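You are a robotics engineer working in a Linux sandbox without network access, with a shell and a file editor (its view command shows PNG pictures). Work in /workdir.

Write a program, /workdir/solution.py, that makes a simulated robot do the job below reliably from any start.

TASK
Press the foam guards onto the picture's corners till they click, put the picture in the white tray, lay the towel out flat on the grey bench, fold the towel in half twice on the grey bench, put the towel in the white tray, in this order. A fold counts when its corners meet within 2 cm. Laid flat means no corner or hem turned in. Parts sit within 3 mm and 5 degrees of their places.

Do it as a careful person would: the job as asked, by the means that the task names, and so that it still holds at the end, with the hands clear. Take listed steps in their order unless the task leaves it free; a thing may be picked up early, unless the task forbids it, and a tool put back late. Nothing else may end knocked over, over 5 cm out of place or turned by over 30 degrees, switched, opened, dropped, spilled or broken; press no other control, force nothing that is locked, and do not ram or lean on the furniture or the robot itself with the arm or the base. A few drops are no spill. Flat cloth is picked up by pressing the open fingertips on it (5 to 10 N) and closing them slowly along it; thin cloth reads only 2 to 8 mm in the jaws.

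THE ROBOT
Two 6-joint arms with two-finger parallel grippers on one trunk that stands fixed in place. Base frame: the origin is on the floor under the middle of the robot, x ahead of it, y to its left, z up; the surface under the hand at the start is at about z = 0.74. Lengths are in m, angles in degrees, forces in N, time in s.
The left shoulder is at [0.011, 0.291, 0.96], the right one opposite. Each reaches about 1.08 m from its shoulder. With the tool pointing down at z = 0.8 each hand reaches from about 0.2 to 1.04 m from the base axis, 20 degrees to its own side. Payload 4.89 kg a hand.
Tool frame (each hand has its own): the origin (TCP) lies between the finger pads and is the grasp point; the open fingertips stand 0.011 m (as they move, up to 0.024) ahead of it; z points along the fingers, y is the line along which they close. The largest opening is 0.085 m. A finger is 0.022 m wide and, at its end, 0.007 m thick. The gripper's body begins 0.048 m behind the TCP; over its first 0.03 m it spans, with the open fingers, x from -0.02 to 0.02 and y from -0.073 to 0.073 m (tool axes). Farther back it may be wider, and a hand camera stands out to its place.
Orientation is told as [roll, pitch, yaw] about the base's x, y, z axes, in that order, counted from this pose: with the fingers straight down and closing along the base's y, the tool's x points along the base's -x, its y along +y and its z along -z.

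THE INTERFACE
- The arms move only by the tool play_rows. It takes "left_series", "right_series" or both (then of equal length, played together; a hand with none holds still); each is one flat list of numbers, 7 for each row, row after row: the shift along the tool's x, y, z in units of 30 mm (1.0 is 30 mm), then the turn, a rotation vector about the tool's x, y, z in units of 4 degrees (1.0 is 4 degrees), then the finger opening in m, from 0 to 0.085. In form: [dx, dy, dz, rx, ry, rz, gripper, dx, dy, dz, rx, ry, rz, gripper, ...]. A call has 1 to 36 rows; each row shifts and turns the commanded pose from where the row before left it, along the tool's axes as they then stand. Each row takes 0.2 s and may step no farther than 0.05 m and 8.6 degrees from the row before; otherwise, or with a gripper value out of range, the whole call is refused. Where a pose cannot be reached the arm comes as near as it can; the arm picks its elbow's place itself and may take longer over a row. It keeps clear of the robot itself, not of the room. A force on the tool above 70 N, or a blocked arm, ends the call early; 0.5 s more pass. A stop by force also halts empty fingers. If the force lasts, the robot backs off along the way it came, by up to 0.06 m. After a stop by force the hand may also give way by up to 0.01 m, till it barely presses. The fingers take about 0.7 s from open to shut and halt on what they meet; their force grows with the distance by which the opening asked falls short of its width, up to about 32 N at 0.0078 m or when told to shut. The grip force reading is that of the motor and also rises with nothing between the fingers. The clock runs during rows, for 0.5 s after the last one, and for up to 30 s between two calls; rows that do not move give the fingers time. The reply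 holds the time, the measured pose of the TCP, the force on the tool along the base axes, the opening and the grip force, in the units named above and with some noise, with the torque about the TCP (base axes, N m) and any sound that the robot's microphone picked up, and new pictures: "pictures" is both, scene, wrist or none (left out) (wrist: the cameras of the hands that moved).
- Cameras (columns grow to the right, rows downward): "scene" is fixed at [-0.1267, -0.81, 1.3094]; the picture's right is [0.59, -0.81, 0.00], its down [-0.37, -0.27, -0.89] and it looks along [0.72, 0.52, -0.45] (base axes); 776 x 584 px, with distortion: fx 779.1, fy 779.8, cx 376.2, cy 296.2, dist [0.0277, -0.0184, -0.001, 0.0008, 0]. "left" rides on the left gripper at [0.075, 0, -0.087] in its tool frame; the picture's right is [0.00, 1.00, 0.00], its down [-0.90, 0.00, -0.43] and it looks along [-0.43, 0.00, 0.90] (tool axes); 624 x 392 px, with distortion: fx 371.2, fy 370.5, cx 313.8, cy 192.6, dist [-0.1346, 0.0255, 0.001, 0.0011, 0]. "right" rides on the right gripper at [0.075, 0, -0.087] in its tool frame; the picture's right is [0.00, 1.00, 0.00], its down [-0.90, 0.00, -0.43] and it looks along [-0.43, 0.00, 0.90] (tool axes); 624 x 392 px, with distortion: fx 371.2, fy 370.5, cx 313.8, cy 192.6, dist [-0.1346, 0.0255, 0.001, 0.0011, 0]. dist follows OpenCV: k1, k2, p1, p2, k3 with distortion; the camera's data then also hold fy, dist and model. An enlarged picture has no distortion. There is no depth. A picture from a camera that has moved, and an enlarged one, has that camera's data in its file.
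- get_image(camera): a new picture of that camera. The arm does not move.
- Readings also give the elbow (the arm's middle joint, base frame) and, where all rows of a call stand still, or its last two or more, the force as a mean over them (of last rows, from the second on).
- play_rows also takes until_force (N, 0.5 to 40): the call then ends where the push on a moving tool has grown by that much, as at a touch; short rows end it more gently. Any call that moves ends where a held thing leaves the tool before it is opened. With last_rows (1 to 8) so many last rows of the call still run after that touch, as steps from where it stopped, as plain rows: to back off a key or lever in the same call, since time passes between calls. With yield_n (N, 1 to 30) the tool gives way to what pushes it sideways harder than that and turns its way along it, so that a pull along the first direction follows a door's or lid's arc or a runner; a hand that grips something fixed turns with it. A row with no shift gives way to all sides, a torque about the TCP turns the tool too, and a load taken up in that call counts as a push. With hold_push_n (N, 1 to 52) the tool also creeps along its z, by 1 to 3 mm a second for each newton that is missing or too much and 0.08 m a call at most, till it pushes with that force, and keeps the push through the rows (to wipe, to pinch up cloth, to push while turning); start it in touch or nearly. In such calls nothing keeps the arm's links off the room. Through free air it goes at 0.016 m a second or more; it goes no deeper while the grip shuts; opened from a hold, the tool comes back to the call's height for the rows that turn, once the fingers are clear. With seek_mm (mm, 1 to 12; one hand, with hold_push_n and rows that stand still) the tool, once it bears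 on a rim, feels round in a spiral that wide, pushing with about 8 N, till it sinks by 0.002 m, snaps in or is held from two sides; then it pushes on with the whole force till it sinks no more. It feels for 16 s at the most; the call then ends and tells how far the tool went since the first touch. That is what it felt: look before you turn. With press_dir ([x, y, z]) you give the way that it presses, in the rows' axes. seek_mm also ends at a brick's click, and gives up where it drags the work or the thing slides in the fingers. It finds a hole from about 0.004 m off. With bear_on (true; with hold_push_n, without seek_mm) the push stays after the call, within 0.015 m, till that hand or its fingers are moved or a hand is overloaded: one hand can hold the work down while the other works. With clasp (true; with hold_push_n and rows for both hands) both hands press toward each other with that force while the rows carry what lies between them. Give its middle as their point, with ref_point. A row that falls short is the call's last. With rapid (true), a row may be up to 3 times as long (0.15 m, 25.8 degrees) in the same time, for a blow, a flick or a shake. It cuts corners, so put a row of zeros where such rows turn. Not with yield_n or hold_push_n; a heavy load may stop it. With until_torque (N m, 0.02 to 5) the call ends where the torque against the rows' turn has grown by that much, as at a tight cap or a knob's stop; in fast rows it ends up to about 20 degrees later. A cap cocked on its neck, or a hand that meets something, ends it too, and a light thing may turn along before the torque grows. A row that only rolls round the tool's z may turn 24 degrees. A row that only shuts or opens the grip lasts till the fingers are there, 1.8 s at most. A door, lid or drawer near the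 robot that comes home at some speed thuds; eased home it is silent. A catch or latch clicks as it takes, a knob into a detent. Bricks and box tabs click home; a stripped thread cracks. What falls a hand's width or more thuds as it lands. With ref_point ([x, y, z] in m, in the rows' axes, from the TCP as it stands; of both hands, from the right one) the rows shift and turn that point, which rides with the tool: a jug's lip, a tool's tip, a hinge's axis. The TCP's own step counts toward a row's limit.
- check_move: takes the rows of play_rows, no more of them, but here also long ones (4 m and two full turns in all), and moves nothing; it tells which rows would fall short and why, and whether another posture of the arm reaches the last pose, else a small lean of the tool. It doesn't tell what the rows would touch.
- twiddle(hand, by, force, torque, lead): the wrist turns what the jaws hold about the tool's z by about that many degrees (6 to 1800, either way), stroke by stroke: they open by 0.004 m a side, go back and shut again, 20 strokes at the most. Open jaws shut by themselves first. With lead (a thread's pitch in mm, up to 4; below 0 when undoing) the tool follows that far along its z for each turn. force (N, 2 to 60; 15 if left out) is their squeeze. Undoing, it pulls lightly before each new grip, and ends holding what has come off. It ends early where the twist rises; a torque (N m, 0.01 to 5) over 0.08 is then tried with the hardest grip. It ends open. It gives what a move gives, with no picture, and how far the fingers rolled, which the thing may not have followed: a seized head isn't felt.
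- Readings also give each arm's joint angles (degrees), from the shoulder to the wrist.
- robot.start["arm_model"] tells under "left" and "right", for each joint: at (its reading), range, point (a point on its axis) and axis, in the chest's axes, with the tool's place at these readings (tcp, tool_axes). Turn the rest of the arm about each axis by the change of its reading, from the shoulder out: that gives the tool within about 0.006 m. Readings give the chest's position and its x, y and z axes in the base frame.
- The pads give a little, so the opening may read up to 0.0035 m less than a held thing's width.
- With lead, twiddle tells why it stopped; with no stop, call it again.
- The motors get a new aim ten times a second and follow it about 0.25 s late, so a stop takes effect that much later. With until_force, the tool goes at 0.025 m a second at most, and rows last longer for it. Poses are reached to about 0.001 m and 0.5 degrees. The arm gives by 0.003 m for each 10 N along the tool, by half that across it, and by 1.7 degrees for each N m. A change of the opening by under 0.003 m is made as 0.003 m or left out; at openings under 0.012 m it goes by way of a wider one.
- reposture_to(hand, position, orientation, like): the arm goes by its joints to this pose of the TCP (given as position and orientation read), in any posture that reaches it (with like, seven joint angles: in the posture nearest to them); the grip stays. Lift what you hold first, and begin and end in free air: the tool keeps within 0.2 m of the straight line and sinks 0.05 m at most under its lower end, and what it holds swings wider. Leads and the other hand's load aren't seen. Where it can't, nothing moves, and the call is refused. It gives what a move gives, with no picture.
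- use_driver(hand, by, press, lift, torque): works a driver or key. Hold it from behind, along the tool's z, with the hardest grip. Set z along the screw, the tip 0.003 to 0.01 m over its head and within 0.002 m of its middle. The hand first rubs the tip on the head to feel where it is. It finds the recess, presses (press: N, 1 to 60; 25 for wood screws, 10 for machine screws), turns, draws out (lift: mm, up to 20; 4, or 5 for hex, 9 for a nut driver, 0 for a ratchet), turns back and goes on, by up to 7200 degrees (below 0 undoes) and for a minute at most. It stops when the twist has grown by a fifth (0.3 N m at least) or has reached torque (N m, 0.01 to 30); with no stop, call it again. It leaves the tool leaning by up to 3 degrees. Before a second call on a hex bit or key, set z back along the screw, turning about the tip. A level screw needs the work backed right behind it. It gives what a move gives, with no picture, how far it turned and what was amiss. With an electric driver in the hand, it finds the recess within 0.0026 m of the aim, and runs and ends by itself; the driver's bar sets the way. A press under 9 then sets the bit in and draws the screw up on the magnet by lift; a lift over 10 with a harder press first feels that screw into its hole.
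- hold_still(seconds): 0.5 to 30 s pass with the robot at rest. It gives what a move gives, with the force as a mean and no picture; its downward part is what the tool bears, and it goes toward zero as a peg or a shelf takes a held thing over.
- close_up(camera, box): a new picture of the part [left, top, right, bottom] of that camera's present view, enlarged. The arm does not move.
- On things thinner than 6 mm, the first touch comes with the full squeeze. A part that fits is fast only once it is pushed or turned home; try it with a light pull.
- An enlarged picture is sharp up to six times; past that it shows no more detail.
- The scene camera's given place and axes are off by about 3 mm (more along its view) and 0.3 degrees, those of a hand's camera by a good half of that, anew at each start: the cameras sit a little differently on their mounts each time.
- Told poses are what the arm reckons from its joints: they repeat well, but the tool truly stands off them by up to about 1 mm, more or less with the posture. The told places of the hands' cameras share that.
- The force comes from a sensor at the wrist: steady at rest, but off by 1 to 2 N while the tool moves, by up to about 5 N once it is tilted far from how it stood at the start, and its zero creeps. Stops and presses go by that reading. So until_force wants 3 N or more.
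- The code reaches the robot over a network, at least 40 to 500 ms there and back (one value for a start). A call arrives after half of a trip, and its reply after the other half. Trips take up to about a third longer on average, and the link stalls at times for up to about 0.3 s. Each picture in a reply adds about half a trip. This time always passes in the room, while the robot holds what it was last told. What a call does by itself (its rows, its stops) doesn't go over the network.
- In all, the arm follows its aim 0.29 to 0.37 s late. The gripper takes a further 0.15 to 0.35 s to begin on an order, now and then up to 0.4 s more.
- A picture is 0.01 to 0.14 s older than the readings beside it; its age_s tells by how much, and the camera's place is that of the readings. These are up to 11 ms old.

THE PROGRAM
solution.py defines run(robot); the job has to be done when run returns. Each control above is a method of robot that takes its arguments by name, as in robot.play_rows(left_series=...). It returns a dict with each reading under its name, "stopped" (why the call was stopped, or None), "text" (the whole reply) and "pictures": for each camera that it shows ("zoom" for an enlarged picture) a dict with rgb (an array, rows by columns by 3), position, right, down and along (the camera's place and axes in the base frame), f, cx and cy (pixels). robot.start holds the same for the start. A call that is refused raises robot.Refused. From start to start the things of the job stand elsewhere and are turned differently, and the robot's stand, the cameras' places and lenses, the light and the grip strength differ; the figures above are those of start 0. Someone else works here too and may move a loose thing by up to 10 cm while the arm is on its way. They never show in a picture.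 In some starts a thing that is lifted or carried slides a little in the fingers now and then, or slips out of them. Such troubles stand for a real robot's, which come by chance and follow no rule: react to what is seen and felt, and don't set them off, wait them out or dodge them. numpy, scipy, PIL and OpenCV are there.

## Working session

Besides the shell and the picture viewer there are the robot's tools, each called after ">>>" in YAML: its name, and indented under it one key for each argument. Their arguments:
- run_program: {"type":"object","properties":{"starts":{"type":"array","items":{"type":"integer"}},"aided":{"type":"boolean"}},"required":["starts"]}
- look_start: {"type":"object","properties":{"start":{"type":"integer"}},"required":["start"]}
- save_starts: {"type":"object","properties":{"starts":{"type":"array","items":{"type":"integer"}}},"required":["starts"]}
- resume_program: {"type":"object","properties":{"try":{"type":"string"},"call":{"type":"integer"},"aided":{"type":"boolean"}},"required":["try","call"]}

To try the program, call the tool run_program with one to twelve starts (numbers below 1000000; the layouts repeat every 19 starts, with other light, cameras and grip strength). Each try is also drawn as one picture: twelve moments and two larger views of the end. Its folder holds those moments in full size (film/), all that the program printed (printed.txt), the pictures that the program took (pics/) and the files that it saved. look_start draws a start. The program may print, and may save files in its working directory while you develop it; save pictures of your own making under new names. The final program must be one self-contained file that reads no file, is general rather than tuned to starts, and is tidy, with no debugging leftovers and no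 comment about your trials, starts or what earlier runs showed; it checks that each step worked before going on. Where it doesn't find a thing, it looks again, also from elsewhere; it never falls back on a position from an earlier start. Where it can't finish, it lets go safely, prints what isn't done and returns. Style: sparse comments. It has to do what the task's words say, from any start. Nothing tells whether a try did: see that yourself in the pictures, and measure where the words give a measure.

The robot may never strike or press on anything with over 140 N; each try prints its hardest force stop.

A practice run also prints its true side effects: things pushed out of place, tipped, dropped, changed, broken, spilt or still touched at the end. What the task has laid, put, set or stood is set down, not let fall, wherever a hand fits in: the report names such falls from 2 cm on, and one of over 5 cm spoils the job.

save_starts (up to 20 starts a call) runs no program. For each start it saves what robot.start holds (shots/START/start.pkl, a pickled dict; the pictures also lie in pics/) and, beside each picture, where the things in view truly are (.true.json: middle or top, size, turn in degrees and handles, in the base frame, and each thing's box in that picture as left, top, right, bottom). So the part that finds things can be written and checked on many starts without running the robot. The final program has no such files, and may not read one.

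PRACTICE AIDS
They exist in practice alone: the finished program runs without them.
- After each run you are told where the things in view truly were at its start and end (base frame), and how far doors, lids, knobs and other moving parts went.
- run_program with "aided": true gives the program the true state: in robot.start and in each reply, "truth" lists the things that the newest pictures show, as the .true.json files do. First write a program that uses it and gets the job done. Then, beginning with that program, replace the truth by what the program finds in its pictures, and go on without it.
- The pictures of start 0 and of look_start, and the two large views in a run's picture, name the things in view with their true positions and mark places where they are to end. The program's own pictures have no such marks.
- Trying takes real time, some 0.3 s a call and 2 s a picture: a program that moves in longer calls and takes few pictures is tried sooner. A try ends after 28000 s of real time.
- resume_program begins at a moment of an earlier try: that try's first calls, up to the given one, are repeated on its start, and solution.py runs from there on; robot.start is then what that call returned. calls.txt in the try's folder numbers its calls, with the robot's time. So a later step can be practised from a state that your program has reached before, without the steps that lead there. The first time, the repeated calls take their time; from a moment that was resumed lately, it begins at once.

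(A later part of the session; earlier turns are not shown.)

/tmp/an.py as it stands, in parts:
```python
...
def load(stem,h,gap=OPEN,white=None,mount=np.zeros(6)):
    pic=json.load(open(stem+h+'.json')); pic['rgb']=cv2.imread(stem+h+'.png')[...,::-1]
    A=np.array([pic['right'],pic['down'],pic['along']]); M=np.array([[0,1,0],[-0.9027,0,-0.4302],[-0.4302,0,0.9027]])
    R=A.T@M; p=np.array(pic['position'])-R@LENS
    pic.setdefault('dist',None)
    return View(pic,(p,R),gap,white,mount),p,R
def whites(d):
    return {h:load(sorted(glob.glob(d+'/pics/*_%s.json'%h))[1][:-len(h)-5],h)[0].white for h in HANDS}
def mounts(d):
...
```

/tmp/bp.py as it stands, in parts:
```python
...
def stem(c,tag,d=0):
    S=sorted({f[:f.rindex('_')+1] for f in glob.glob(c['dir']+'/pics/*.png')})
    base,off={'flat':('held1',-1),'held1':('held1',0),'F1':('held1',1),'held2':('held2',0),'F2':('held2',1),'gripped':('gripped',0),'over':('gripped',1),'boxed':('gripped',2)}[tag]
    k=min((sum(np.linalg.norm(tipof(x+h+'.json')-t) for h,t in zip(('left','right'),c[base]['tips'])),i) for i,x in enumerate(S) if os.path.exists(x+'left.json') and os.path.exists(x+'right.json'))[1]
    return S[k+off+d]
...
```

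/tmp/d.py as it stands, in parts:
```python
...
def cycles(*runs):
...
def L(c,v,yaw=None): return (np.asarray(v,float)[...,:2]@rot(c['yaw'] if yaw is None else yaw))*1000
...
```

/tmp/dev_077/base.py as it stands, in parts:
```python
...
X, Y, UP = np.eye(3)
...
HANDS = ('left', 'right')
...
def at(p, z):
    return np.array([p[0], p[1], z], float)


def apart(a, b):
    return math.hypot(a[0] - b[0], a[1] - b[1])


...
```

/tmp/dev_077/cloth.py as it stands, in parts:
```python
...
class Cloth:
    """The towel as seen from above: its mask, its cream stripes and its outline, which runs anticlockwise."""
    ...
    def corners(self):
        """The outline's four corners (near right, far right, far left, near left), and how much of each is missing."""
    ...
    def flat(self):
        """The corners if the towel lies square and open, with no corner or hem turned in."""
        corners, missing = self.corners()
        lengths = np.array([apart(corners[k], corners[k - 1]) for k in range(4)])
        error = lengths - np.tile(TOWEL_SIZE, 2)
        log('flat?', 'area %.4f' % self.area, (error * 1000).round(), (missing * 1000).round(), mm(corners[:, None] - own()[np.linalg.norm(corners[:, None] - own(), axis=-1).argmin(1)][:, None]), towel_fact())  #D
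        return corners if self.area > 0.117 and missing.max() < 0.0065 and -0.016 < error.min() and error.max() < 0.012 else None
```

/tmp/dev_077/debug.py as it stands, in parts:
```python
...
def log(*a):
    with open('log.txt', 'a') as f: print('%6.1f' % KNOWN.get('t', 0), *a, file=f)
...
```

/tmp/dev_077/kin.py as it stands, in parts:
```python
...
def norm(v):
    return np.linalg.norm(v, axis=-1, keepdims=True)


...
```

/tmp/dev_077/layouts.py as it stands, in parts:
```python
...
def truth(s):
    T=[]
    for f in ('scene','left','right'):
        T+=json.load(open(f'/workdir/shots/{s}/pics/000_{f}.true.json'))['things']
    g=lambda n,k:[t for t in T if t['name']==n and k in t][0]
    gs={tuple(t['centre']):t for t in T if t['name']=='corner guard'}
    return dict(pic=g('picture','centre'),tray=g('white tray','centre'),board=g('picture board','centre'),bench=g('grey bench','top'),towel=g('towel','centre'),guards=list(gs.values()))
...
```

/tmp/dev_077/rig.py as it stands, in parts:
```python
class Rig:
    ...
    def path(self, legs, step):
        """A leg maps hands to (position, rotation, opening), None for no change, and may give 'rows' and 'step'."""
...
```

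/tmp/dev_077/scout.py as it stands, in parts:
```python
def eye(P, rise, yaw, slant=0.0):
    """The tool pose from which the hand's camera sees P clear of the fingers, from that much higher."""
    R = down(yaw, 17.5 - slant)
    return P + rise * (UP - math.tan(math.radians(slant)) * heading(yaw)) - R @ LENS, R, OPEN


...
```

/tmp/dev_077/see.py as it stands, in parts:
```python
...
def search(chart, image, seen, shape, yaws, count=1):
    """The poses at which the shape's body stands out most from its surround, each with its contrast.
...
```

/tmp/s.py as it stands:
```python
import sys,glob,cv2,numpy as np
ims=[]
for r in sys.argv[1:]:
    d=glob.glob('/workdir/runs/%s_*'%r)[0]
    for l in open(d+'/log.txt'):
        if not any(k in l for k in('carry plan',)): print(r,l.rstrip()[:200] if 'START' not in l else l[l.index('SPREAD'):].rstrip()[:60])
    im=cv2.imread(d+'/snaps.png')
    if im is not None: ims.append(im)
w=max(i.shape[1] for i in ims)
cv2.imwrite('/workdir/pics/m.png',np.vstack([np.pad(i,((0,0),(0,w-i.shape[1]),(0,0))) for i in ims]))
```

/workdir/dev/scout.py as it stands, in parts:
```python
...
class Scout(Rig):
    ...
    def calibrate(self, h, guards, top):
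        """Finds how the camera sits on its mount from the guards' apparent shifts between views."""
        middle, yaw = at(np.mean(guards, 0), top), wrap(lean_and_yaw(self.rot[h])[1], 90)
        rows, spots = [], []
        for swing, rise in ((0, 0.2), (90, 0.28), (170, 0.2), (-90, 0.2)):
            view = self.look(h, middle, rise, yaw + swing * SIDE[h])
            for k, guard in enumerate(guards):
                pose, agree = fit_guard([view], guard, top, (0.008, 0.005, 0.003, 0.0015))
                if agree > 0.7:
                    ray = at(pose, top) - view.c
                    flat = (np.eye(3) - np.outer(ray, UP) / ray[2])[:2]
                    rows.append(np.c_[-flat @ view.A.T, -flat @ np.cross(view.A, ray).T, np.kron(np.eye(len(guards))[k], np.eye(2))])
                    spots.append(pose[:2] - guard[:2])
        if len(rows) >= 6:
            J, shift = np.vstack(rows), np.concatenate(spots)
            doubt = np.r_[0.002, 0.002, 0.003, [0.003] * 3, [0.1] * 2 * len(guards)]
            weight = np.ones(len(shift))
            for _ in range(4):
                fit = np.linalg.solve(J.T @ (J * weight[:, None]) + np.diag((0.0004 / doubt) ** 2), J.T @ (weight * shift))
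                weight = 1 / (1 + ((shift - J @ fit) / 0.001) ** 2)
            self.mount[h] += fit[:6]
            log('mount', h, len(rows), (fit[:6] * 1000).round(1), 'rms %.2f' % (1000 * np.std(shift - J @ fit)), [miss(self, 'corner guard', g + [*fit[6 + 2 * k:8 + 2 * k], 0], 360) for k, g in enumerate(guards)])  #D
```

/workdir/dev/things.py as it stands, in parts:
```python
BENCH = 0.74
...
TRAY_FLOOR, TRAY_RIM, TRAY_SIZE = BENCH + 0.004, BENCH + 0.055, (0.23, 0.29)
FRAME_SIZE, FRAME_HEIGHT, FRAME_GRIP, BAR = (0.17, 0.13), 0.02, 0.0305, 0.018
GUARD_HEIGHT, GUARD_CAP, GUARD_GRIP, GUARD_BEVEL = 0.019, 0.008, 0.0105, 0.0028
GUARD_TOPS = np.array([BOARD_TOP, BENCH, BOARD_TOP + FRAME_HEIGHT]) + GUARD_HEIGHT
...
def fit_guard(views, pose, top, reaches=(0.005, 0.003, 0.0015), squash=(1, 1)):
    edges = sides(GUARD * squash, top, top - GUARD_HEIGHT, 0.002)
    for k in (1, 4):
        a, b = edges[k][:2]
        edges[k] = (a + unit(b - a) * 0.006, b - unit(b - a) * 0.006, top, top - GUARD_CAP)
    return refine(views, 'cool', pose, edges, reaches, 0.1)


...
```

```bash
cd /workdir && cat > /tmp/c1.py <<'E'
exec(open('/tmp/an.py').read())
ims=[]
for s in (57,61,62,64,67,58):
    d='/workdir/runs/078_start%d'%s; W=whites(d); T=[json.loads(l) for l in open(d+'/truth.jsonl')]
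    G=[x for e in T[-3:] for x in e['truth'] if x['name']=='corner guard']
    ts=[float(l.split()[0]) for l in open(d+'/log.txt') if ' seats ' in l][0]
    calls=[l.split() for l in open(d+'/calls.txt')]
    G=[[x for x in e['truth'] if x['name']=='corner guard'] for e in T if e['t']<=ts+0.1]; G=[g for g in G if len(g)==4][-1]
    F=sorted(glob.glob(d+'/pics/*_right.json'))
    sel=[f for f in F if apart(json.load(open(f))['position'],np.mean([g['centre'] for g in G],0))<0.2 and json.load(open(f))['position'][2]<1.09]
    for f in sel[:5]:
        v,p,R=load(f[:-10],'right',white=W['right']); out=[]
        for dz in (0,-0.003,-0.006):
            top=TRAY_FLOOR+FRAME_HEIGHT+GUARD_CAP+dz
            out.append([round(fit_guard([v],np.array([*g['centre'][:2],g['yaw']]),top,(0.008,0.005,0.003,0.0015))[1],2) for g in G])
        print(s,f[-14:],v.c.round(2),out, round(G[0]['centre'][2],4))
    im=v.rgb[...,::-1].copy(); ims.append(im)
cv2.imwrite('/workdir/pics/m.png',np.vstack([np.hstack(ims[:3]),np.hstack(ims[3:6])]))
E
python3 /tmp/c1.py
```

```text
57 109_right.json [ 0.59 -0.57  1.04] [[0.66, 0.71, 0.59, 0.67], [0.77, 0.84, 0.73, 0.83], [0.85, 0.99, 0.82, 0.96]] 0.763
57 110_right.json [ 0.59 -0.58  0.97] [[0.6, 0.82, 0.36, 0.82], [0.8, 1.0, 0.32, 1.0], [0.85, 1.0, 0.69, 1.0]] 0.763
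57 111_right.json [ 0.59 -0.58  1.05] [[0.66, 0.68, 0.62, 0.67], [0.76, 0.9, 0.66, 0.83], [0.84, 0.99, 0.82, 0.96]] 0.763
57 113_right.json [ 0.59 -0.58  0.97] [[0.7, 0.83, 0.5, 0.65], [0.7, 0.98, 0.56, 0.89], [0.82, 1.0, 0.72, 0.96]] 0.763
57 114_right.json [ 0.59 -0.58  0.97] [[0.5, 0.68, 0.49, 0.65], [0.71, 0.98, 0.62, 0.9], [0.85, 1.0, 0.75, 0.94]] 0.763
61 128_right.json [ 0.49 -0.54  1.04] [[0.74, 0.68, 0.68, 0.59], [0.85, 0.89, 0.84, 0.68], [0.84, 0.9, 0.96, 0.88]] 0.763
61 129_right.json [ 0.49 -0.54  0.97] [[0.44, 0.52, 0.67, 0.76], [0.52, 0.93, 0.98, 0.86], [0.76, 1.0, 0.98, 1.0]] 0.763
61 130_right.json [ 0.49 -0.54  1.05] [[0.66, 0.66, 0.7, 0.63], [0.76, 0.82, 0.9, 0.78], [0.85, 0.94, 0.96, 0.9]] 0.763
61 132_right.json [ 0.49 -0.54  0.97] [[0.63, 0.71, 0.81, 0.88], [0.76, 0.86, 0.97, 0.88], [0.87, 1.0, 0.97, 0.98]] 0.763
61 133_right.json [ 0.49 -0.54  0.97] [[0.53, 0.6, 0.61, 0.66], [0.75, 0.9, 0.9, 0.87], [0.84, 1.0, 0.99, 0.98]] 0.763
62 000_right.json [ 0.46 -0.38  1.09] [[0.0, 0.0, 0.0, 0.0], [0.0, 0.0, 0.0, 0.0], [0.0, 0.0, 0.0, 0.0]] 0.763
62 127_right.json [ 0.49 -0.46  1.04] [[0.7, 0.66, 0.67, 0.74], [0.73, 0.94, 0.79, 0.82], [0.85, 0.98, 0.85, 0.96]] 0.763
62 129_right.json [ 0.49 -0.46  0.97] [[0.66, 0.85, 0.5, 0.89], [0.81, 1.0, 0.59, 1.0], [0.9, 1.0, 0.71, 1.0]] 0.763
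62 130_right.json [ 0.49 -0.46  1.05] [[0.7, 0.61, 0.66, 0.7], [0.87, 0.89, 0.87, 0.91], [0.89, 0.98, 0.84, 0.94]] 0.763
62 131_right.json [ 0.49 -0.46  0.97] [[0.65, 0.86, 0.54, 0.77], [0.82, 1.0, 0.63, 0.98], [0.82, 1.0, 0.75, 1.0]] 0.763
64 135_right.json [ 0.57 -0.63  1.04] [[0.67, 0.61, 0.6, 0.61], [0.7, 0.71, 0.62, 0.82], [0.83, 0.9, 0.8, 0.89]] 0.763
64 137_right.json [ 0.57 -0.63  0.97] [[0.51, 0.67, 0.42, 0.44], [0.63, 0.79, 0.53, 0.91], [0.87, 1.0, 0.61, 1.0]] 0.763
64 138_right.json [ 0.57 -0.63  1.05] [[0.62, 0.59, 0.59, 0.61], [0.7, 0.73, 0.61, 0.8], [0.79, 0.91, 0.77, 0.91]] 0.763
64 139_right.json [ 0.57 -0.63  0.97] [[0.7, 0.74, 0.52, 0.59], [0.7, 0.89, 0.65, 0.77], [0.78, 1.0, 0.64, 0.93]] 0.763
64 140_right.json [ 0.57 -0.63  0.97] [[0.39, 0.84, 0.48, 0.71], [0.65, 0.86, 0.64, 0.86], [0.86, 1.0, 0.65, 0.86]] 0.763
67 000_right.json [ 0.47 -0.38  1.08] [[0.0, 0.0, 0.0, 0.0], [0.0, 0.0, 0.0, 0.0], [0.0, 0.0, 0.0, 0.0]] 0.763
67 129_right.json [ 0.57 -0.54  1.04] [[0.7, 0.72, 0.7, 0.74], [0.7, 0.96, 0.7, 0.82], [0.89, 1.0, 0.89, 0.91]] 0.763
67 130_right.json [ 0.57 -0.54  0.97] [[0.54, 0.8, 0.4, 0.84], [0.72, 0.87, 0.68, 0.98], [0.97, 1.0, 0.8, 1.0]] 0.763
67 131_right.json [ 0.57 -0.54  1.05] [[0.67, 0.66, 0.7, 0.71], [0.68, 0.8, 0.71, 0.73], [0.89, 0.98, 0.89, 0.94]] 0.763
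67 132_right.json [ 0.57 -0.54  0.97] [[0.69, 0.89, 0.48, 0.6], [0.87, 0.95, 0.67, 0.89], [0.95, 1.0, 0.85, 0.99]] 0.763
58 168_right.json [ 0.54 -0.59  1.04] [[0.89, 0.9, 0.79, 0.82], [0.89, 0.9, 0.87, 0.93], [0.89, 0.91, 0.87, 0.95]] 0.763
58 169_right.json [ 0.54 -0.59  0.97] [[0.97, 1.0, 0.7, 0.93], [0.97, 1.0, 0.76, 1.0], [0.97, 0.98, 0.74, 0.98]] 0.763
58 170_right.json [ 0.54 -0.59  1.05] [[0.9, 0.9, 0.82, 0.82], [0.9, 0.93, 0.82, 0.93], [0.9, 0.98, 0.82, 0.98]] 0.763
58 171_right.json [ 0.54 -0.59  0.97] [[0.87, 0.98, 0.59, 0.9], [0.95, 0.98, 0.73, 1.0], [0.9, 0.98, 0.73, 0.99]] 0.763
58 172_right.json [ 0.54 -0.59  0.97] [[0.93, 0.99, 0.62, 0.9], [0.88, 1.0, 0.75, 1.0], [0.85, 1.0, 0.75, 0.95]] 0.763
```

View /workdir/pics/m.png

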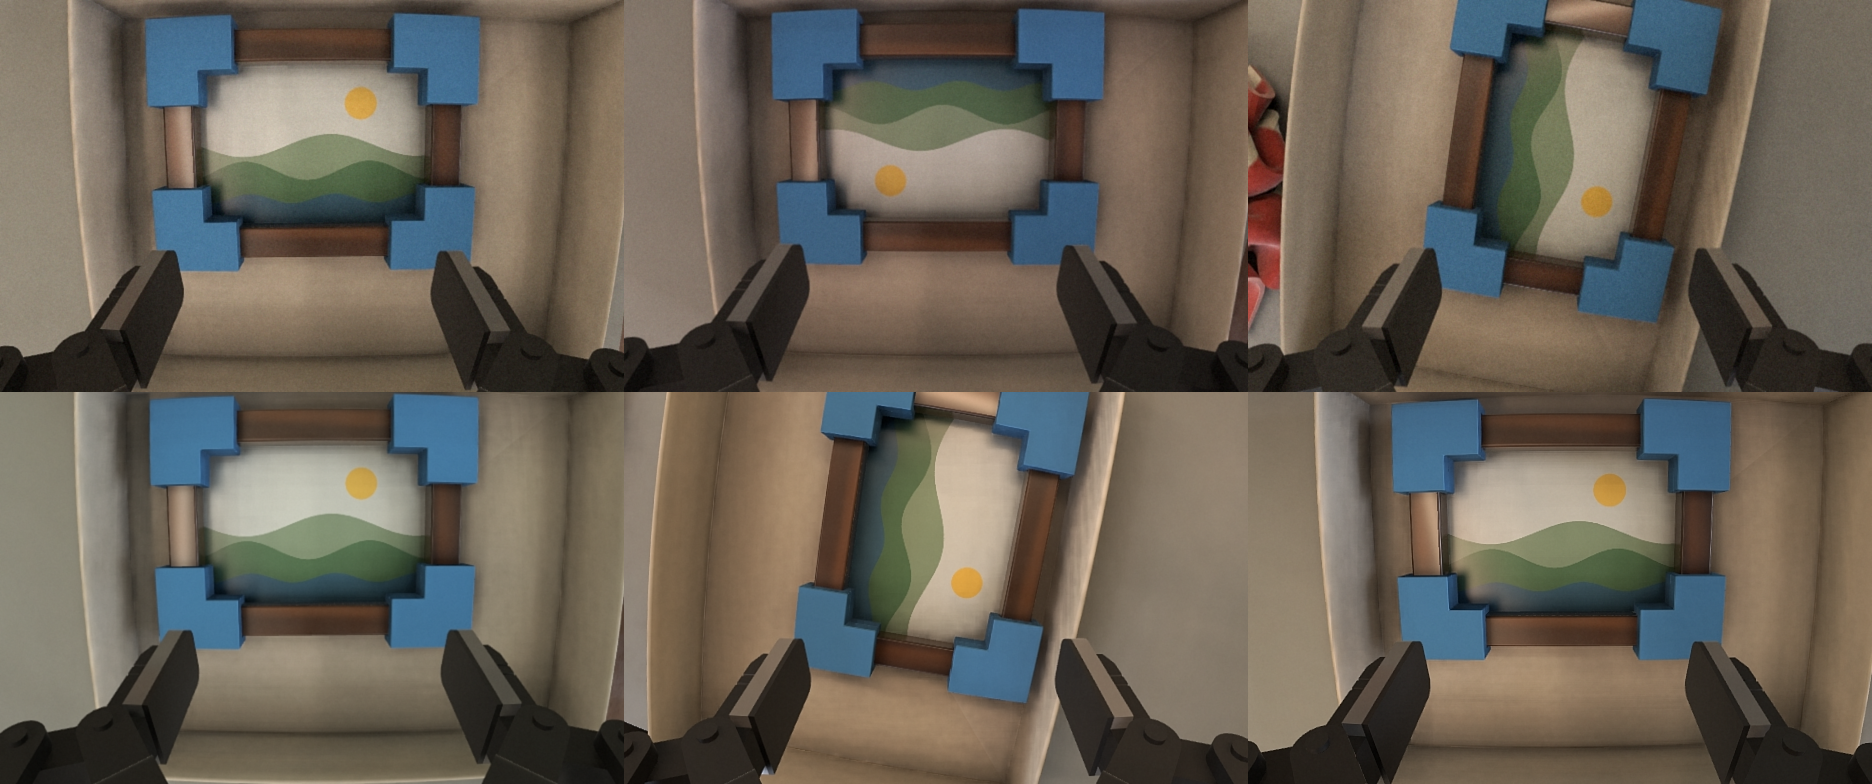

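```bash
cd /workdir && cat > /tmp/c2.py <<'E'
exec(open('/tmp/an.py').read())
import d as D, bp
from multiprocessing import Pool
def truthat(T,t,name,n=None):
    G=[[x for x in e['truth'] if x['name']==name] for e in T if e['t']<=t+0.1]; G=[g for g in G if g and (n is None or len(g)==n)]; return G[-1]
def calib(views,guards,top,thr,reaches):
    rows,spots=[],[]
    for view in views:
        for k,guard in enumerate(guards):
            pose,agree=fit_guard([view],guard,top,reaches)
            if agree>thr:
                ray=at(pose,top)-view.c; flat=(np.eye(3)-np.outer(ray,UP)/ray[2])[:2]
                rows.append(np.c_[-flat@view.A.T,-flat@np.cross(view.A,ray).T,np.kron(np.eye(len(guards))[k],np.eye(2))]); spots.append(pose[:2]-guard[:2])
    if len(rows)<6: return np.zeros(6),len(rows),0
    J,shift=np.vstack(rows),np.concatenate(spots); doubt=np.r_[0.002,0.002,0.003,[0.003]*3,[0.1]*2*len(guards)]; weight=np.ones(len(shift))
    for _ in range(4):
        fit=np.linalg.solve(J.T@(J*weight[:,None])+np.diag((0.0004/doubt)**2),J.T@(weight*shift)); weight=1/(1+((shift-J@fit)/0.001)**2)
    return fit[:6],len(rows),np.std(shift-J@fit)
VAR=[None,(0,0.7,(0.008,0.005,0.003,0.0015)),(0,0.6,(0.008,0.005,0.003,0.0025)),(-0.003,0.6,(0.008,0.005,0.003,0.002)),(-0.005,0.6,(0.008,0.005,0.003,0.002))]
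def one(d):
    W=whites(d); T=[json.loads(l) for l in open(d+'/truth.jsonl')]; C=D.cycles(d.split('/')[-1][:3]); C=[c for c in C if c['dir']==d and 'held1' in c]
    if not C: return None
    tc={int(l.split()[0]):float(l.split()[1]) for l in open(d+'/calls.txt') if l.strip()}
    ts=[float(l.split()[0]) for l in open(d+'/log.txt') if ' seats ' in l][0]; te=[float(l.split()[0]) for l in open(d+'/log.txt') if ' edge ' in l or 'flat?' in l][0]
    t0=[float(l.split()[0]) for l in open(d+'/log.txt') if ' frame ' in l][0]
    V={}; 
    for h,t,top in (('left',t0,GUARD_TOPS[0]),('right',ts,TRAY_FLOOR+FRAME_HEIGHT+GUARD_CAP)):
        G=np.array([[*g['centre'][:2],g['yaw']] for g in truthat(T,t,'corner guard',4)]); F=sorted(glob.glob(d+'/pics/*_%s.json'%h)); mid=G.mean(0)
        P=[np.array(json.load(open(f))['position']) for f in F]
        k=next(i for i in range(1,len(F)-3) if all(abs(P[i+j][2]-top-r)<0.004 and apart(P[i+j],mid)<0.16 for j,r in enumerate((0.2,0.28,0.2,0.2))))
        V[h]=([load(f[:-len(h)-5],h,white=W[h])[0] for f in F[k:k+4]],G,top)
    out=[]
    for var in VAR:
        M={h:(np.zeros(6),0,0) if var is None else calib(V[h][0],V[h][1],V[h][2]+var[0],*var[1:]) for h in HANDS}; E=[]
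        for c in C:
            st=bp.stem(c,'flat'); views=[load(st,h,white=W[h],mount=M[h][0])[0] for h in HANDS]
            E.append((Cloth(views,(0.6,-0.1),0.46,BENCH+0.005).corners()[0]-c['flat']['C'][::-1])[:,:2]*1000)
        out.append((np.mean(E,0),M))
    return d,out
def safe(d):
    try: return one(d)
    except Exception as e: print(d,repr(e))
R=[r for r in Pool(6).map(safe,sorted(glob.glob('/workdir/runs/078_*')+glob.glob('/workdir/runs/071_*')+glob.glob('/workdir/runs/067_*'))) if r]
for i,var in enumerate(VAR):
    E=np.array([o[i][0] for _,o in R]); print(var,len(E),'mean',E.mean(0).round(1).tolist(),'sd',E.std(0).round(1).tolist(),'rms %.2f'%np.sqrt(E.var(0).mean()), 'max',np.abs(E-E.mean(0)).max().round(1))
    for h in HANDS: print('   ',h,(1000*np.mean([o[i][1][h][0] for _,o in R],0)).round(1),(1000*np.std([o[i][1][h][0] for _,o in R],0)).round(1),[o[i][1][h][1] for _,o in R])
for d,o in R: print(d[-11:],o[1][0].round().tolist(),o[3][0].round().tolist())
E
nproc; time python3 /tmp/c2.py 2>&1 | cut -c1-220
```

```text
2
None 10 mean [[160.7, 3.7], [-2.6, 1.1], [-2.0, -1.3], [162.3, -0.0]] sd [[105.5, 8.0], [2.1, 2.0], [2.3, 1.4], [107.5, 8.6]] rms 53.44 max 161.0
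    left [0. 0. 0. 0. 0. 0.] [0. 0. 0. 0. 0. 0.] [0, 0, 0, 0, 0, 0, 0, 0, 0, 0]
    right [0. 0. 0. 0. 0. 0.] [0. 0. 0. 0. 0. 0.] [0, 0, 0, 0, 0, 0, 0, 0, 0, 0]
(0, 0.7, (0.008, 0.005, 0.003, 0.0015)) 10 mean [[161.7, 4.8], [-2.2, 2.2], [-2.1, -1.2], [163.5, -0.3]] sd [[106.2, 8.1], [2.1, 2.2], [2.0, 1.6], [108.1, 8.8]] rms 53.76 max 162.2
    left [ 0.   0.3  1.  -0.6  0.2  0. ] [0.9 0.9 1.  1.3 1.9 0.3] [5, 15, 14, 6, 5, 15, 13, 11, 16, 9]
    right [0.4 0.2 1.7 0.7 0.3 0. ] [0.7 0.6 1.8 0.9 0.7 0.1] [3, 14, 12, 4, 5, 13, 4, 15, 4, 14]
(0, 0.6, (0.008, 0.005, 0.003, 0.0025)) 10 mean [[162.1, 5.1], [-3.1, 2.7], [-1.8, -1.2], [164.0, -0.4]] sd [[106.4, 9.0], [1.7, 1.3], [1.1, 1.0], [107.8, 9.8]] rms 53.74 max 163.0
    left [-0.1  0.5  2.2  0.1  1.1  0.1] [0.9 1.1 0.9 2.  2.  0.3] [16, 16, 16, 16, 16, 16, 16, 16, 16, 16]
    right [0.6 0.8 3.3 2.5 1.2 0.2] [1.2 1.  1.  1.6 1.5 0.2] [14, 16, 16, 16, 14, 16, 14, 16, 16, 16]
(-0.003, 0.6, (0.008, 0.005, 0.003, 0.002)) 10 mean [[162.3, 5.2], [-3.1, 2.8], [-1.6, -1.7], [164.2, -0.7]] sd [[106.0, 8.9], [1.7, 1.4], [1.7, 1.0], [107.5, 9.5]] rms 53.58 max 161.1
    left [-0.1  0.2  3.2 -0.3  1.1  0.1] [0.9 1.  0.9 1.7 1.9 0.3] [16, 16, 16, 16, 16, 16, 16, 16, 16, 16]
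    right [0.6 0.3 3.7 1.2 1.2 0.2] [1.4 1.1 0.8 1.8 1.  0.2] [14, 16, 16, 16, 16, 16, 15, 16, 16, 16]
(-0.005, 0.6, (0.008, 0.005, 0.003, 0.002)) 10 mean [[162.5, 5.5], [-3.2, 2.9], [-1.8, -2.0], [164.6, -0.6]] sd [[106.0, 8.9], [1.6, 1.4], [1.6, 0.9], [107.4, 9.4]] rms 53.57 max 161.4
    left [-0.2  0.   3.9 -0.6  1.2  0.2] [0.9 1.  0.9 1.6 1.9 0.3] [16, 16, 16, 16, 16, 16, 16, 16, 16, 16]
    right [ 0.6 -0.1  4.4  0.4  1.   0.1] [1.4 1.1 0.8 1.7 1.2 0.2] [15, 16, 16, 16, 16, 16, 16, 16, 16, 16]
078_start57 [[241.0, 20.0], [-0.0, -2.0], [0.0, -5.0], [265.0, 19.0]] [[240.0, 25.0], [-3.0, 3.0], [-2.0, -2.0], [264.0, 21.0]]
078_start58 [[248.0, 10.0], [-1.0, 6.0], [-3.0, -1.0], [252.0, -3.0]] [[247.0, 10.0], [-1.0, 5.0], [-2.0, -1.0], [253.0, -2.0]]
078_start60 [[202.0, 12.0], [-4.0, 3.0], [-2.0, 0.0], [206.0, 8.0]] [[202.0, 12.0], [-3.0, 3.0], [-2.0, 0.0], [207.0, 8.0]]
078_start61 [[2.0, -1.0], [-2.0, -0.0], [-2.0, 0.0], [2.0, -2.0]] [[2.0, 2.0], [-7.0, 2.0], [-2.0, -3.0], [4.0, -2.0]]
078_start62 [[1.0, 3.0], [-1.0, 2.0], [-4.0, 0.0], [1.0, 1.0]] [[4.0, 2.0], [-2.0, 2.0], [-6.0, -1.0], [4.0, -1.0]]
078_start63 [[229.0, 12.0], [-1.0, 1.0], [0.0, -3.0], [236.0, 4.0]] [[230.0, 12.0], [-1.0, 2.0], [0.0, -3.0], [237.0, 4.0]]
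078_start64 [[239.0, -1.0], [-8.0, 6.0], [-6.0, -0.0], [235.0, -9.0]] [[243.0, -2.0], [-4.0, 5.0], [-3.0, -3.0], [240.0, -12.0]]
078_start65 [[264.0, -8.0], [-1.0, 3.0], [-2.0, -1.0], [250.0, -13.0]] [[264.0, -7.0], [-1.0, 3.0], [1.0, -2.0], [250.0, -13.0]]
078_start67 [[5.0, -1.0], [-1.0, 1.0], [-1.0, -1.0], [2.0, -0.0]] [[5.0, -1.0], [-4.0, 0.0], [-0.0, -1.0], [3.0, -1.0]]
078_start68 [[185.0, -0.0], [-4.0, 2.0], [-1.0, -2.0], [185.0, -7.0]] [[186.0, 0.0], [-4.0, 3.0], [-1.0, -2.0], [180.0, -8.0]]
real	1m15.683s
user	2m0.535s
sys	0m13.641s
```

```bash
cd /workdir && cat > /tmp/p1.py <<'E'
import glob,json,re,numpy as np,ast
rows=[]
for d in sorted(glob.glob('/workdir/runs/0[4-7]*_start*')):
    try: L=open(d+'/log.txt').read().split('\n'); T=[json.loads(l) for l in open(d+'/truth.jsonl')]
    except Exception: continue
    e=None; stop=''; area=0
    for l in L:
        w=l.split()
        if len(w)<2: continue
        if w[1]=='flat?': area=float(w[3])
        if w[1]=='seats': area=0
        if w[1]=='edge':
            m=re.search(r'(True|False) (\[\[.*?\]\]) (\[.*?\])',l)
            if m: e=(float(w[0]),m.group(1)=='True',np.array(ast.literal_eval(m.group(2)))/1000,ast.literal_eval(m.group(3))); stop=''
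        if w[1]=='!' and e: stop=l[l.index('stopped'):][:40] if 'stopped' in l else stop
        if w[1]=='pinch' and e:
            res=ast.literal_eval(l[l.index('['):]); r=[x for t in T if t['t']<=e[0]+0.06 for x in t['truth'] if x['name']=='towel']
            if r and len(res)==2:
                C=np.array(r[-1]['own_corners']); pts=e[2][::1 if e[1] else -1]
                for k in (0,1):
                    i=np.linalg.norm(C[:,:2]-pts[k],axis=1).argmin(); a=np.radians(e[3][k]-90*(1,-1)[k]); al=np.array([np.cos(a),np.sin(a)]); v=pts[k]-C[i,:2]
                    inw=np.array([-al[1],al[0]])*(1,-1)[k]*(1 if e[1] else -1)
                    rows.append((d[-11:],e[0],k,res[k][0],1000*v@al,1000*v@inw,1000*(C[i,2]-0.74),area,e[3][k],pts[k][0],stop))
            e=None
print(len(rows),np.mean([r[3]<0.0015 for r in rows]))
near=[r for r in rows if np.hypot(r[4],r[5])<45]
print(len(near),np.mean([r[3]<0.0015 for r in near]))
for lo,hi in ((-50,16),(16,20),(20,23),(23,26),(26,30),(30,50)):
    s=[r for r in near if lo<=r[4]<hi]; print('along',lo,hi,len(s),round(np.mean([r[3]<0.0015 for r in s]),2))
for lo,hi in ((-50,5),(5,9),(9,12),(12,15),(15,19),(19,50)):
    s=[r for r in near if lo<=r[5]<hi]; print('in',lo,hi,len(s),round(np.mean([r[3]<0.0015 for r in s]),2))
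for r in rows:
    if r[3]<0.0015: print(r[0],r[1],r[2],'a%.0f b%.0f z%.0f area%.3f yaw%d x%.2f'%r[4:10],r[10])
E
python3 /tmp/p1.py
```

```text
636 0.06918238993710692
517 0.06963249516441006
along -50 16 65 0.06
along 16 20 5 0.0
along 20 23 16 0.06
along 23 26 181 0.08
along 26 30 237 0.06
along 30 50 13 0.15
in -50 5 46 0.11
in 5 9 17 0.06
in 9 12 28 0.0
in 12 15 172 0.07
in 15 19 236 0.07
in 19 50 18 0.11
/046_start0 297.9 1 a26 b15 z5 area0.106 yaw-97 x0.58 stopped in row 1 (right hand): the held 
/046_start1 354.1 1 a26 b16 z5 area0.107 yaw-99 x0.42 stopped in row 1 (right hand): the held 
/046_start4 501.1 0 a24 b16 z5 area0.122 yaw-7 x0.53 
/060_start1 519.8 1 a26 b15 z3 area0.098 yaw-75 x0.42 stopped in row 1 (right hand): the held 
060_start10 468.0 0 a25 b15 z3 area0.112 yaw-13 x0.48 stopped in row 1 (left hand): the held t
060_start11 447.9 0 a25 b16 z4 area0.120 yaw7 x0.75 stopped in row 1 (left hand): the held t
060_start13 328.9 0 a27 b17 z4 area0.119 yaw-3 x0.76 stopped in row 1 (left hand): the held t
067_start17 360.3 1 a25 b12 z3 area0.119 yaw-12 x0.39 stopped in row 1 (right hand): the held 
067_start19 460.4 0 a26 b14 z3 area0.121 yaw-88 x0.67 stopped in row 1 (left hand): the held t
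067_start21 332.6 1 a27 b14 z5 area0.107 yaw-11 x0.72 stopped in row 1 (right hand): the held 
067_start23 439.0 1 a26 b17 z4 area0.118 yaw7 x0.80 stopped in row 1 (right hand): the held 
067_start24 366.8 0 a-55 b-36 z3 area0.078 yaw-68 x0.64 
067_start35 290.2 0 a27 b15 z4 area0.000 yaw-65 x0.54 
067_start35 367.9 1 a28 b15 z6 area0.121 yaw6 x0.41 stopped in row 1 (right hand): the held 
073_start22 1159.1 0 a27 b21 z3 area0.087 yaw10 x0.44 stopped in row 1 (left hand): the held t
073_start22 1341.0 0 a30 b15 z3 area0.065 yaw13 x0.43 stopped in row 1 (left hand): the held t
073_start22 1375.0 0 a31 b14 z3 area0.065 yaw14 x0.43 
073_start22 1375.0 1 a-81 b12 z9 area0.065 yaw12 x0.46 
073_start28 566.2 1 a25 b17 z4 area0.120 yaw-8 x0.77 stopped in row 1 (right hand): the held 
073_start28 1176.9 1 a27 b13 z7 area0.122 yaw-1 x0.79 stopped in row 1 (right hand): the held 
073_start28 1213.8 1 a22 b-2 z3 area0.122 yaw-5 x0.41 stopped in row 1 (right hand): the held 
073_start33 604.6 0 a18 b-187 z3 area0.121 yaw2 x0.56 stopped in row 2 (right hand): the held 
073_start33 626.9 0 a25 b-185 z3 area0.062 yaw2 x0.57 stopped in row 2 (right hand): the held 
073_start33 650.3 0 a23 b-187 z3 area0.062 yaw0 x0.58 stopped in row 1 (left hand): the held t
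073_start33 673.1 0 a26 b-188 z4 area0.061 yaw0 x0.58 stopped in row 1 (left hand): the held t
073_start38 622.5 0 a24 b-11 z13 area0.053 yaw37 x0.60 stopped in row 1 (left hand): the held t
073_start40 641.2 0 a-10 b15 z13 area0.042 yaw48 x0.65 stopped in row 1 (left hand): the held t
073_start42 1006.7 1 a29 b16 z3 area0.109 yaw-97 x0.42 stopped in row 4 (left hand): the held t
073_start45 552.3 0 a26 b15 z4 area0.118 yaw6 x0.78 stopped in row 1 (left hand): the held t
078_start57 800.1 0 a27 b8 z20 area0.122 yaw0 x0.53 
078_start57 831.4 1 a24 b15 z3 area0.120 yaw-85 x0.54 stopped in row 1 (right hand): the held 
078_start61 502.6 0 a27 b17 z4 area0.110 yaw11 x0.72 stopped in row 1 (left hand): the held t
078_start63 482.8 0 a23 b20 z25 area0.070 yaw39 x0.52 
078_start63 558.5 0 a27 b17 z7 area0.120 yaw-5 x0.54 
078_start63 590.9 0 a24 b16 z7 area0.120 yaw-90 x0.78 stopped in row 3 (left hand): the held t
078_start63 590.9 1 a26 b17 z4 area0.120 yaw-88 x0.54 stopped in row 3 (left hand): the held t
078_start63 712.1 0 a29 b13 z3 area0.121 yaw5 x0.68 stopped in row 3 (right hand): the held 
078_start63 1031.3 0 a23 b15 z6 area0.091 yaw-89 x0.82 stopped in row 1 (left hand): the held t
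078_start64 452.6 1 a-42 b-50 z13 area0.042 yaw-67 x0.62 stopped in row 2 (right hand): the held 
078_start64 742.8 1 a25 b16 z4 area0.121 yaw-92 x0.42 stopped in row 1 (right hand): the held 
078_start64 1117.0 0 a-0 b-24 z4 area0.046 yaw48 x0.75 
078_start64 1153.6 0 a-3 b-25 z6 area0.046 yaw42 x0.76 
078_start64 1187.5 0 a-5 b-22 z5 area0.046 yaw37 x0.77 stopped in row 1 (left hand): the held t
078_start64 1408.5 1 a35 b-176 z3 area0.120 yaw-7 x0.56 stopped in row 1 (right hand): the held 
```

```bash
cd /workdir && grep -v "tight route" runs/078_start68/log.txt | sed -n '/FOLD1/,$p' | cut -c1-200; for d in runs/078_start*; do echo $d $(grep -h "FOLD2\|carry plan\|BOXED" $d/log.txt | tail -3 | cut -c8-75); done; python3 - <<'E'
import sys; sys.path.insert(0,'/tmp')
from d import *
C=[c for c in cycles('078') if 'boxed' in c]
for k,c in enumerate(C):
    g=c['gripped']; o=c['over']; b=c['boxed']; y=g['pose'][2]; yb=b['goal'][2]
    print(k,c['name'],'depth %.0f'%(g['depth']*1000),'gaps',g['gaps']*1000,o['gaps']*1000,'F2',f(L(c,c['F2']['C'][1:]-c['F2']['C'][0],y)),'grip',f(L(c,g['C'][1:]-g['C'][0],y)),'over',f(L(c,o['C'][1:]-o['C'][0],yb)),'box',f(L(c,b['C'][1:]-b['C'][0],yb)),'z',((b['C'][:,2]-0.74)*1000).round(), 'zover',((o['C'][:,2]-0.74)*1000).round())
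E
```

```text
 427.3 FOLD1 [-1, 0] [-2, 12] seen [[-5, 4], [-6, 9]]
 439.3 scoop [(0.0107, 0.7445), (0.0081, 0.7437)]
 453.4 FOLD2 SPREAD 8 [[0, 2], [0, 1], [6, -3]] seen [-4, -4] open 0.26 top 0.771
 453.4   seen spread 8
 458.0 carry plan (0.12179999999999999, 0.09, (180, 0))
 466.9 wall 0.003 [-0.6  0.5  0.2]
 469.5 slid [-0.4 -2.5  2.7]
 474.1 tray [0, 1] (-0.5 1.3 0.0)
 488.8 scoop [(0.0126, 0.7467), (0.0104, 0.7465)]
 497.9   ! 149 left hand out of reach, approached as far as the arm can: row 20 (row 20: the arm would meet the other arm; short by 0.003 m and 0.0 degrees)
 500.6   ! 151 left hand out of reach, approached as far as the arm can: row 2 (row 2: the arm would meet the other arm; short by 0.011 m and 0.0 degrees)
 501.8   ! 152 stopped in row 2 (left hand): the arm was blocked (arm near the other arm); the commanded pose is now the measured one
 509.7 BOXED SPREAD 28 [[15, 22], [10, 26], [10, 20]] c [-107, 11] [[1.0, -1.0, -0.0], [-3.0, 1.0, -2.0]] open 0.23 top 0.803
 516.4 wall 0.003 [-0.2 -0.5  0. ]
 518.9 slid [0.4 3.8 2.9]
 523.8 tray [-1, 1] (-1.3 0.5 0.1)
 526.6 in tray area 0.0252 out -32 [-15, 4]
 529.4 restore [-106.  232.] 1.1 (-1.7 -0.3 -0.9)
 543.0 restore [ -2. 230.] 0.7 (-1.1 -0.4 -0.4)
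 559.7 restore [-5. -2.] 0.9 (-0.8 -0.6 -0.6)
runs/078_start57 FOLD2 SPREAD 26 [[-2, -1], [-3, 10], [-2, -16]] seen [-3, -13] open
runs/078_start58 FOLD2 SPREAD 12 [[3, 1], [-3, 11], [0, -1]] seen [1, 2] open 0.27 to carry plan (0.05, 0.02, (0, 0)) BOXED SPREAD 13 [[-3, 3], [-5, 12], [-8, 1]] c [-88, 51] [[0.0, -2.0
runs/078_start59
runs/078_start60 FOLD2 SPREAD 11 [[0, 0], [2, 4], [6, -6]] seen [4, 6] open 0.26 top carry plan (0.0, 0.0, (0, 0)) BOXED SPREAD 7 [[-3, 4], [-3, 6], [-4, 4]] c [-94, 47] [[-4.0, 1.0,
runs/078_start61 FOLD2 SPREAD 12 [[-3, -3], [-1, 4], [-1, -8]] seen [-7, -8] open 0.2 carry plan (0.0, 0.0, (0, 0)) BOXED SPREAD 13 [[1, 1], [0, 9], [-3, -4]] c [-103, 52] [[-0.0, -1.0
runs/078_start62 FOLD2 SPREAD 9 [[-2, 1], [1, 1], [1, -8]] seen [-3, -9] open 0.27 to carry plan (0.0, 0.0, (0, 0)) BOXED SPREAD 14 [[-4, 5], [-4, 3], [-10, -8]] c [-94, 46] [[0.0, 1.0
runs/078_start63 FOLD2 SPREAD 15 [[2, -1], [1, 3], [0, -12]] seen [-2, -4] open 0.27 carry plan (0.0, 0.0, (0, 0)) BOXED SPREAD 15 [[4, 5], [1, 7], [-5, -7]] c [-100, 51] [[-1.0, 5.0,
runs/078_start64 FOLD2 SPREAD 23 [[-11, -2], [-8, 9], [9, -6]] seen [1, 14] open 0.26 carry plan (0.11, 0.08, (0, 0)) BOXED SPREAD 28 [[-11, -3], [-22, 17], [-12, 3]] c [-88, 43] [[-5.0,
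runs/078_start65 FOLD2 SPREAD 12 [[3, 1], [5, 7], [8, -5]] seen [4, -6] open 0.27 top carry plan (0.0, 0.0, (0, 0)) BOXED SPREAD 13 [[1, 2], [1, 13], [-1, 1]] c [-97, 47] [[1.0, 2.0, 8
runs/078_start67 FOLD2 SPREAD 15 [[3, 1], [1, 9], [-5, -5]] seen [-6, -7] open 0.27 t carry plan (0.0, 0.0, (0, 0)) BOXED SPREAD 20 [[3, 7], [2, 14], [-11, -1]] c [-90, 50] [[-1.0, 0.0
runs/078_start68 FOLD2 SPREAD 8 [[0, 2], [0, 1], [6, -3]] seen [-4, -4] open 0.26 top carry plan (0.12179999999999999, 0.09, (180, 0)) BOXED SPREAD 28 [[15, 22], [10, 26], [10, 20]] c [-107, 11] [[1.0, -
runs/078_start69
0 078_58 depth 57 gaps [12.9 11.5] [12.3 10.9] F2 (  3   1) ( -3  11) ( -0  -1) grip (  3   4) ( -8  20) ( -8   8) over (  2   4) ( -4  12) ( -3   1) box ( -3   3) ( -5  12) ( -8   1) z [ 7. 11. 17. 24.] zover [112. 117. 161. 161.]
1 078_60 depth 56 gaps [12.2 10.9] [11.9  9.9] F2 (  0   0) (  2   4) (  6  -6) grip ( -4   4) (  1   9) ( -0  -5) over ( -2   6) (  6   9) (  3  -9) box ( -3   4) ( -3   6) ( -4   4) z [ 7. 11. 20. 33.] zover [116. 129. 141. 169.]
2 078_61 depth 50 gaps [12.9 16.3] [12.9 16.3] F2 ( -3  -3) ( -1   4) ( -1  -8) grip ( -4   7) ( -4  13) ( -8   2) over ( -4   6) ( -4  10) ( -8  -6) box (  1   1) (  0   9) ( -3  -4) z [ 7. 13. 17. 26.] zover [116. 125. 130. 163.]
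3 078_62 depth 48 gaps [14.4 12.4] [13.2 10.4] F2 ( -2   1) (  1   1) (  0  -8) grip ( -3   8) ( -4  10) ( -8   2) over (  1  10) (  3   4) ( -2  -2) box ( -4   5) ( -4   3) (-10  -8) z [ 7. 11. 19. 22.] zover [111. 119. 156. 155.]
4 078_63 depth 57 gaps [14.5 14.7] [13.2 13.7] F2 (  2  -1) (  1   3) (  0 -12) grip ( -3   1) ( -1  10) ( -6 -12) over (  1   2) (  1  11) ( -3 -14) box (  4   5) (  1   7) ( -5  -7) z [ 7. 10. 15. 24.] zover [109. 126. 128. 155.]
5 078_64 depth 56 gaps [10.1 12.9] [ 8.7 12.3] F2 (-11  -1) ( -7  10) (  8  -7) grip (-15  14) (-14  26) (  2   8) over ( -4  21) (-20   7) ( -1  -3) box (-11  -3) (-22  17) (-12   3) z [ 7.  6. 24. 39.] zover [114. 108. 158. 157.]
6 078_65 depth 52 gaps [14.  11.2] [12.4 10.1] F2 (  3   1) (  5   7) (  8  -5) grip ( -2  -0) ( -1   3) (  2 -11) over (  4   5) (  9   7) (  9  -9) box (  1   2) (  1  13) ( -1   1) z [ 7. 14. 19. 30.] zover [107. 119. 132. 159.]
7 078_67 depth 55 gaps [13.1  9.2] [12.9  8.7] F2 (  3   1) (  1   9) ( -5  -5) grip ( -2   3) ( -2   8) (-11  -2) over (  2   2) (  1   8) ( -8  -6) box (  3   7) (  2  14) (-11  -1) z [ 7. 10. 13. 22.] zover [119. 128. 134. 169.]
8 078_68 depth 48 gaps [12.6 10.4] [11.8  9.6] F2 (  0   2) (  0   1) (  6  -3) grip ( -3   5) ( -5   9) ( -4   1) over (  3  10) (  3  12) (  5  -1) box ( 15  22) ( 10  26) ( 10  20) z [ 7.  7. 15. 26.] zover [116. 124. 137. 162.]
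```

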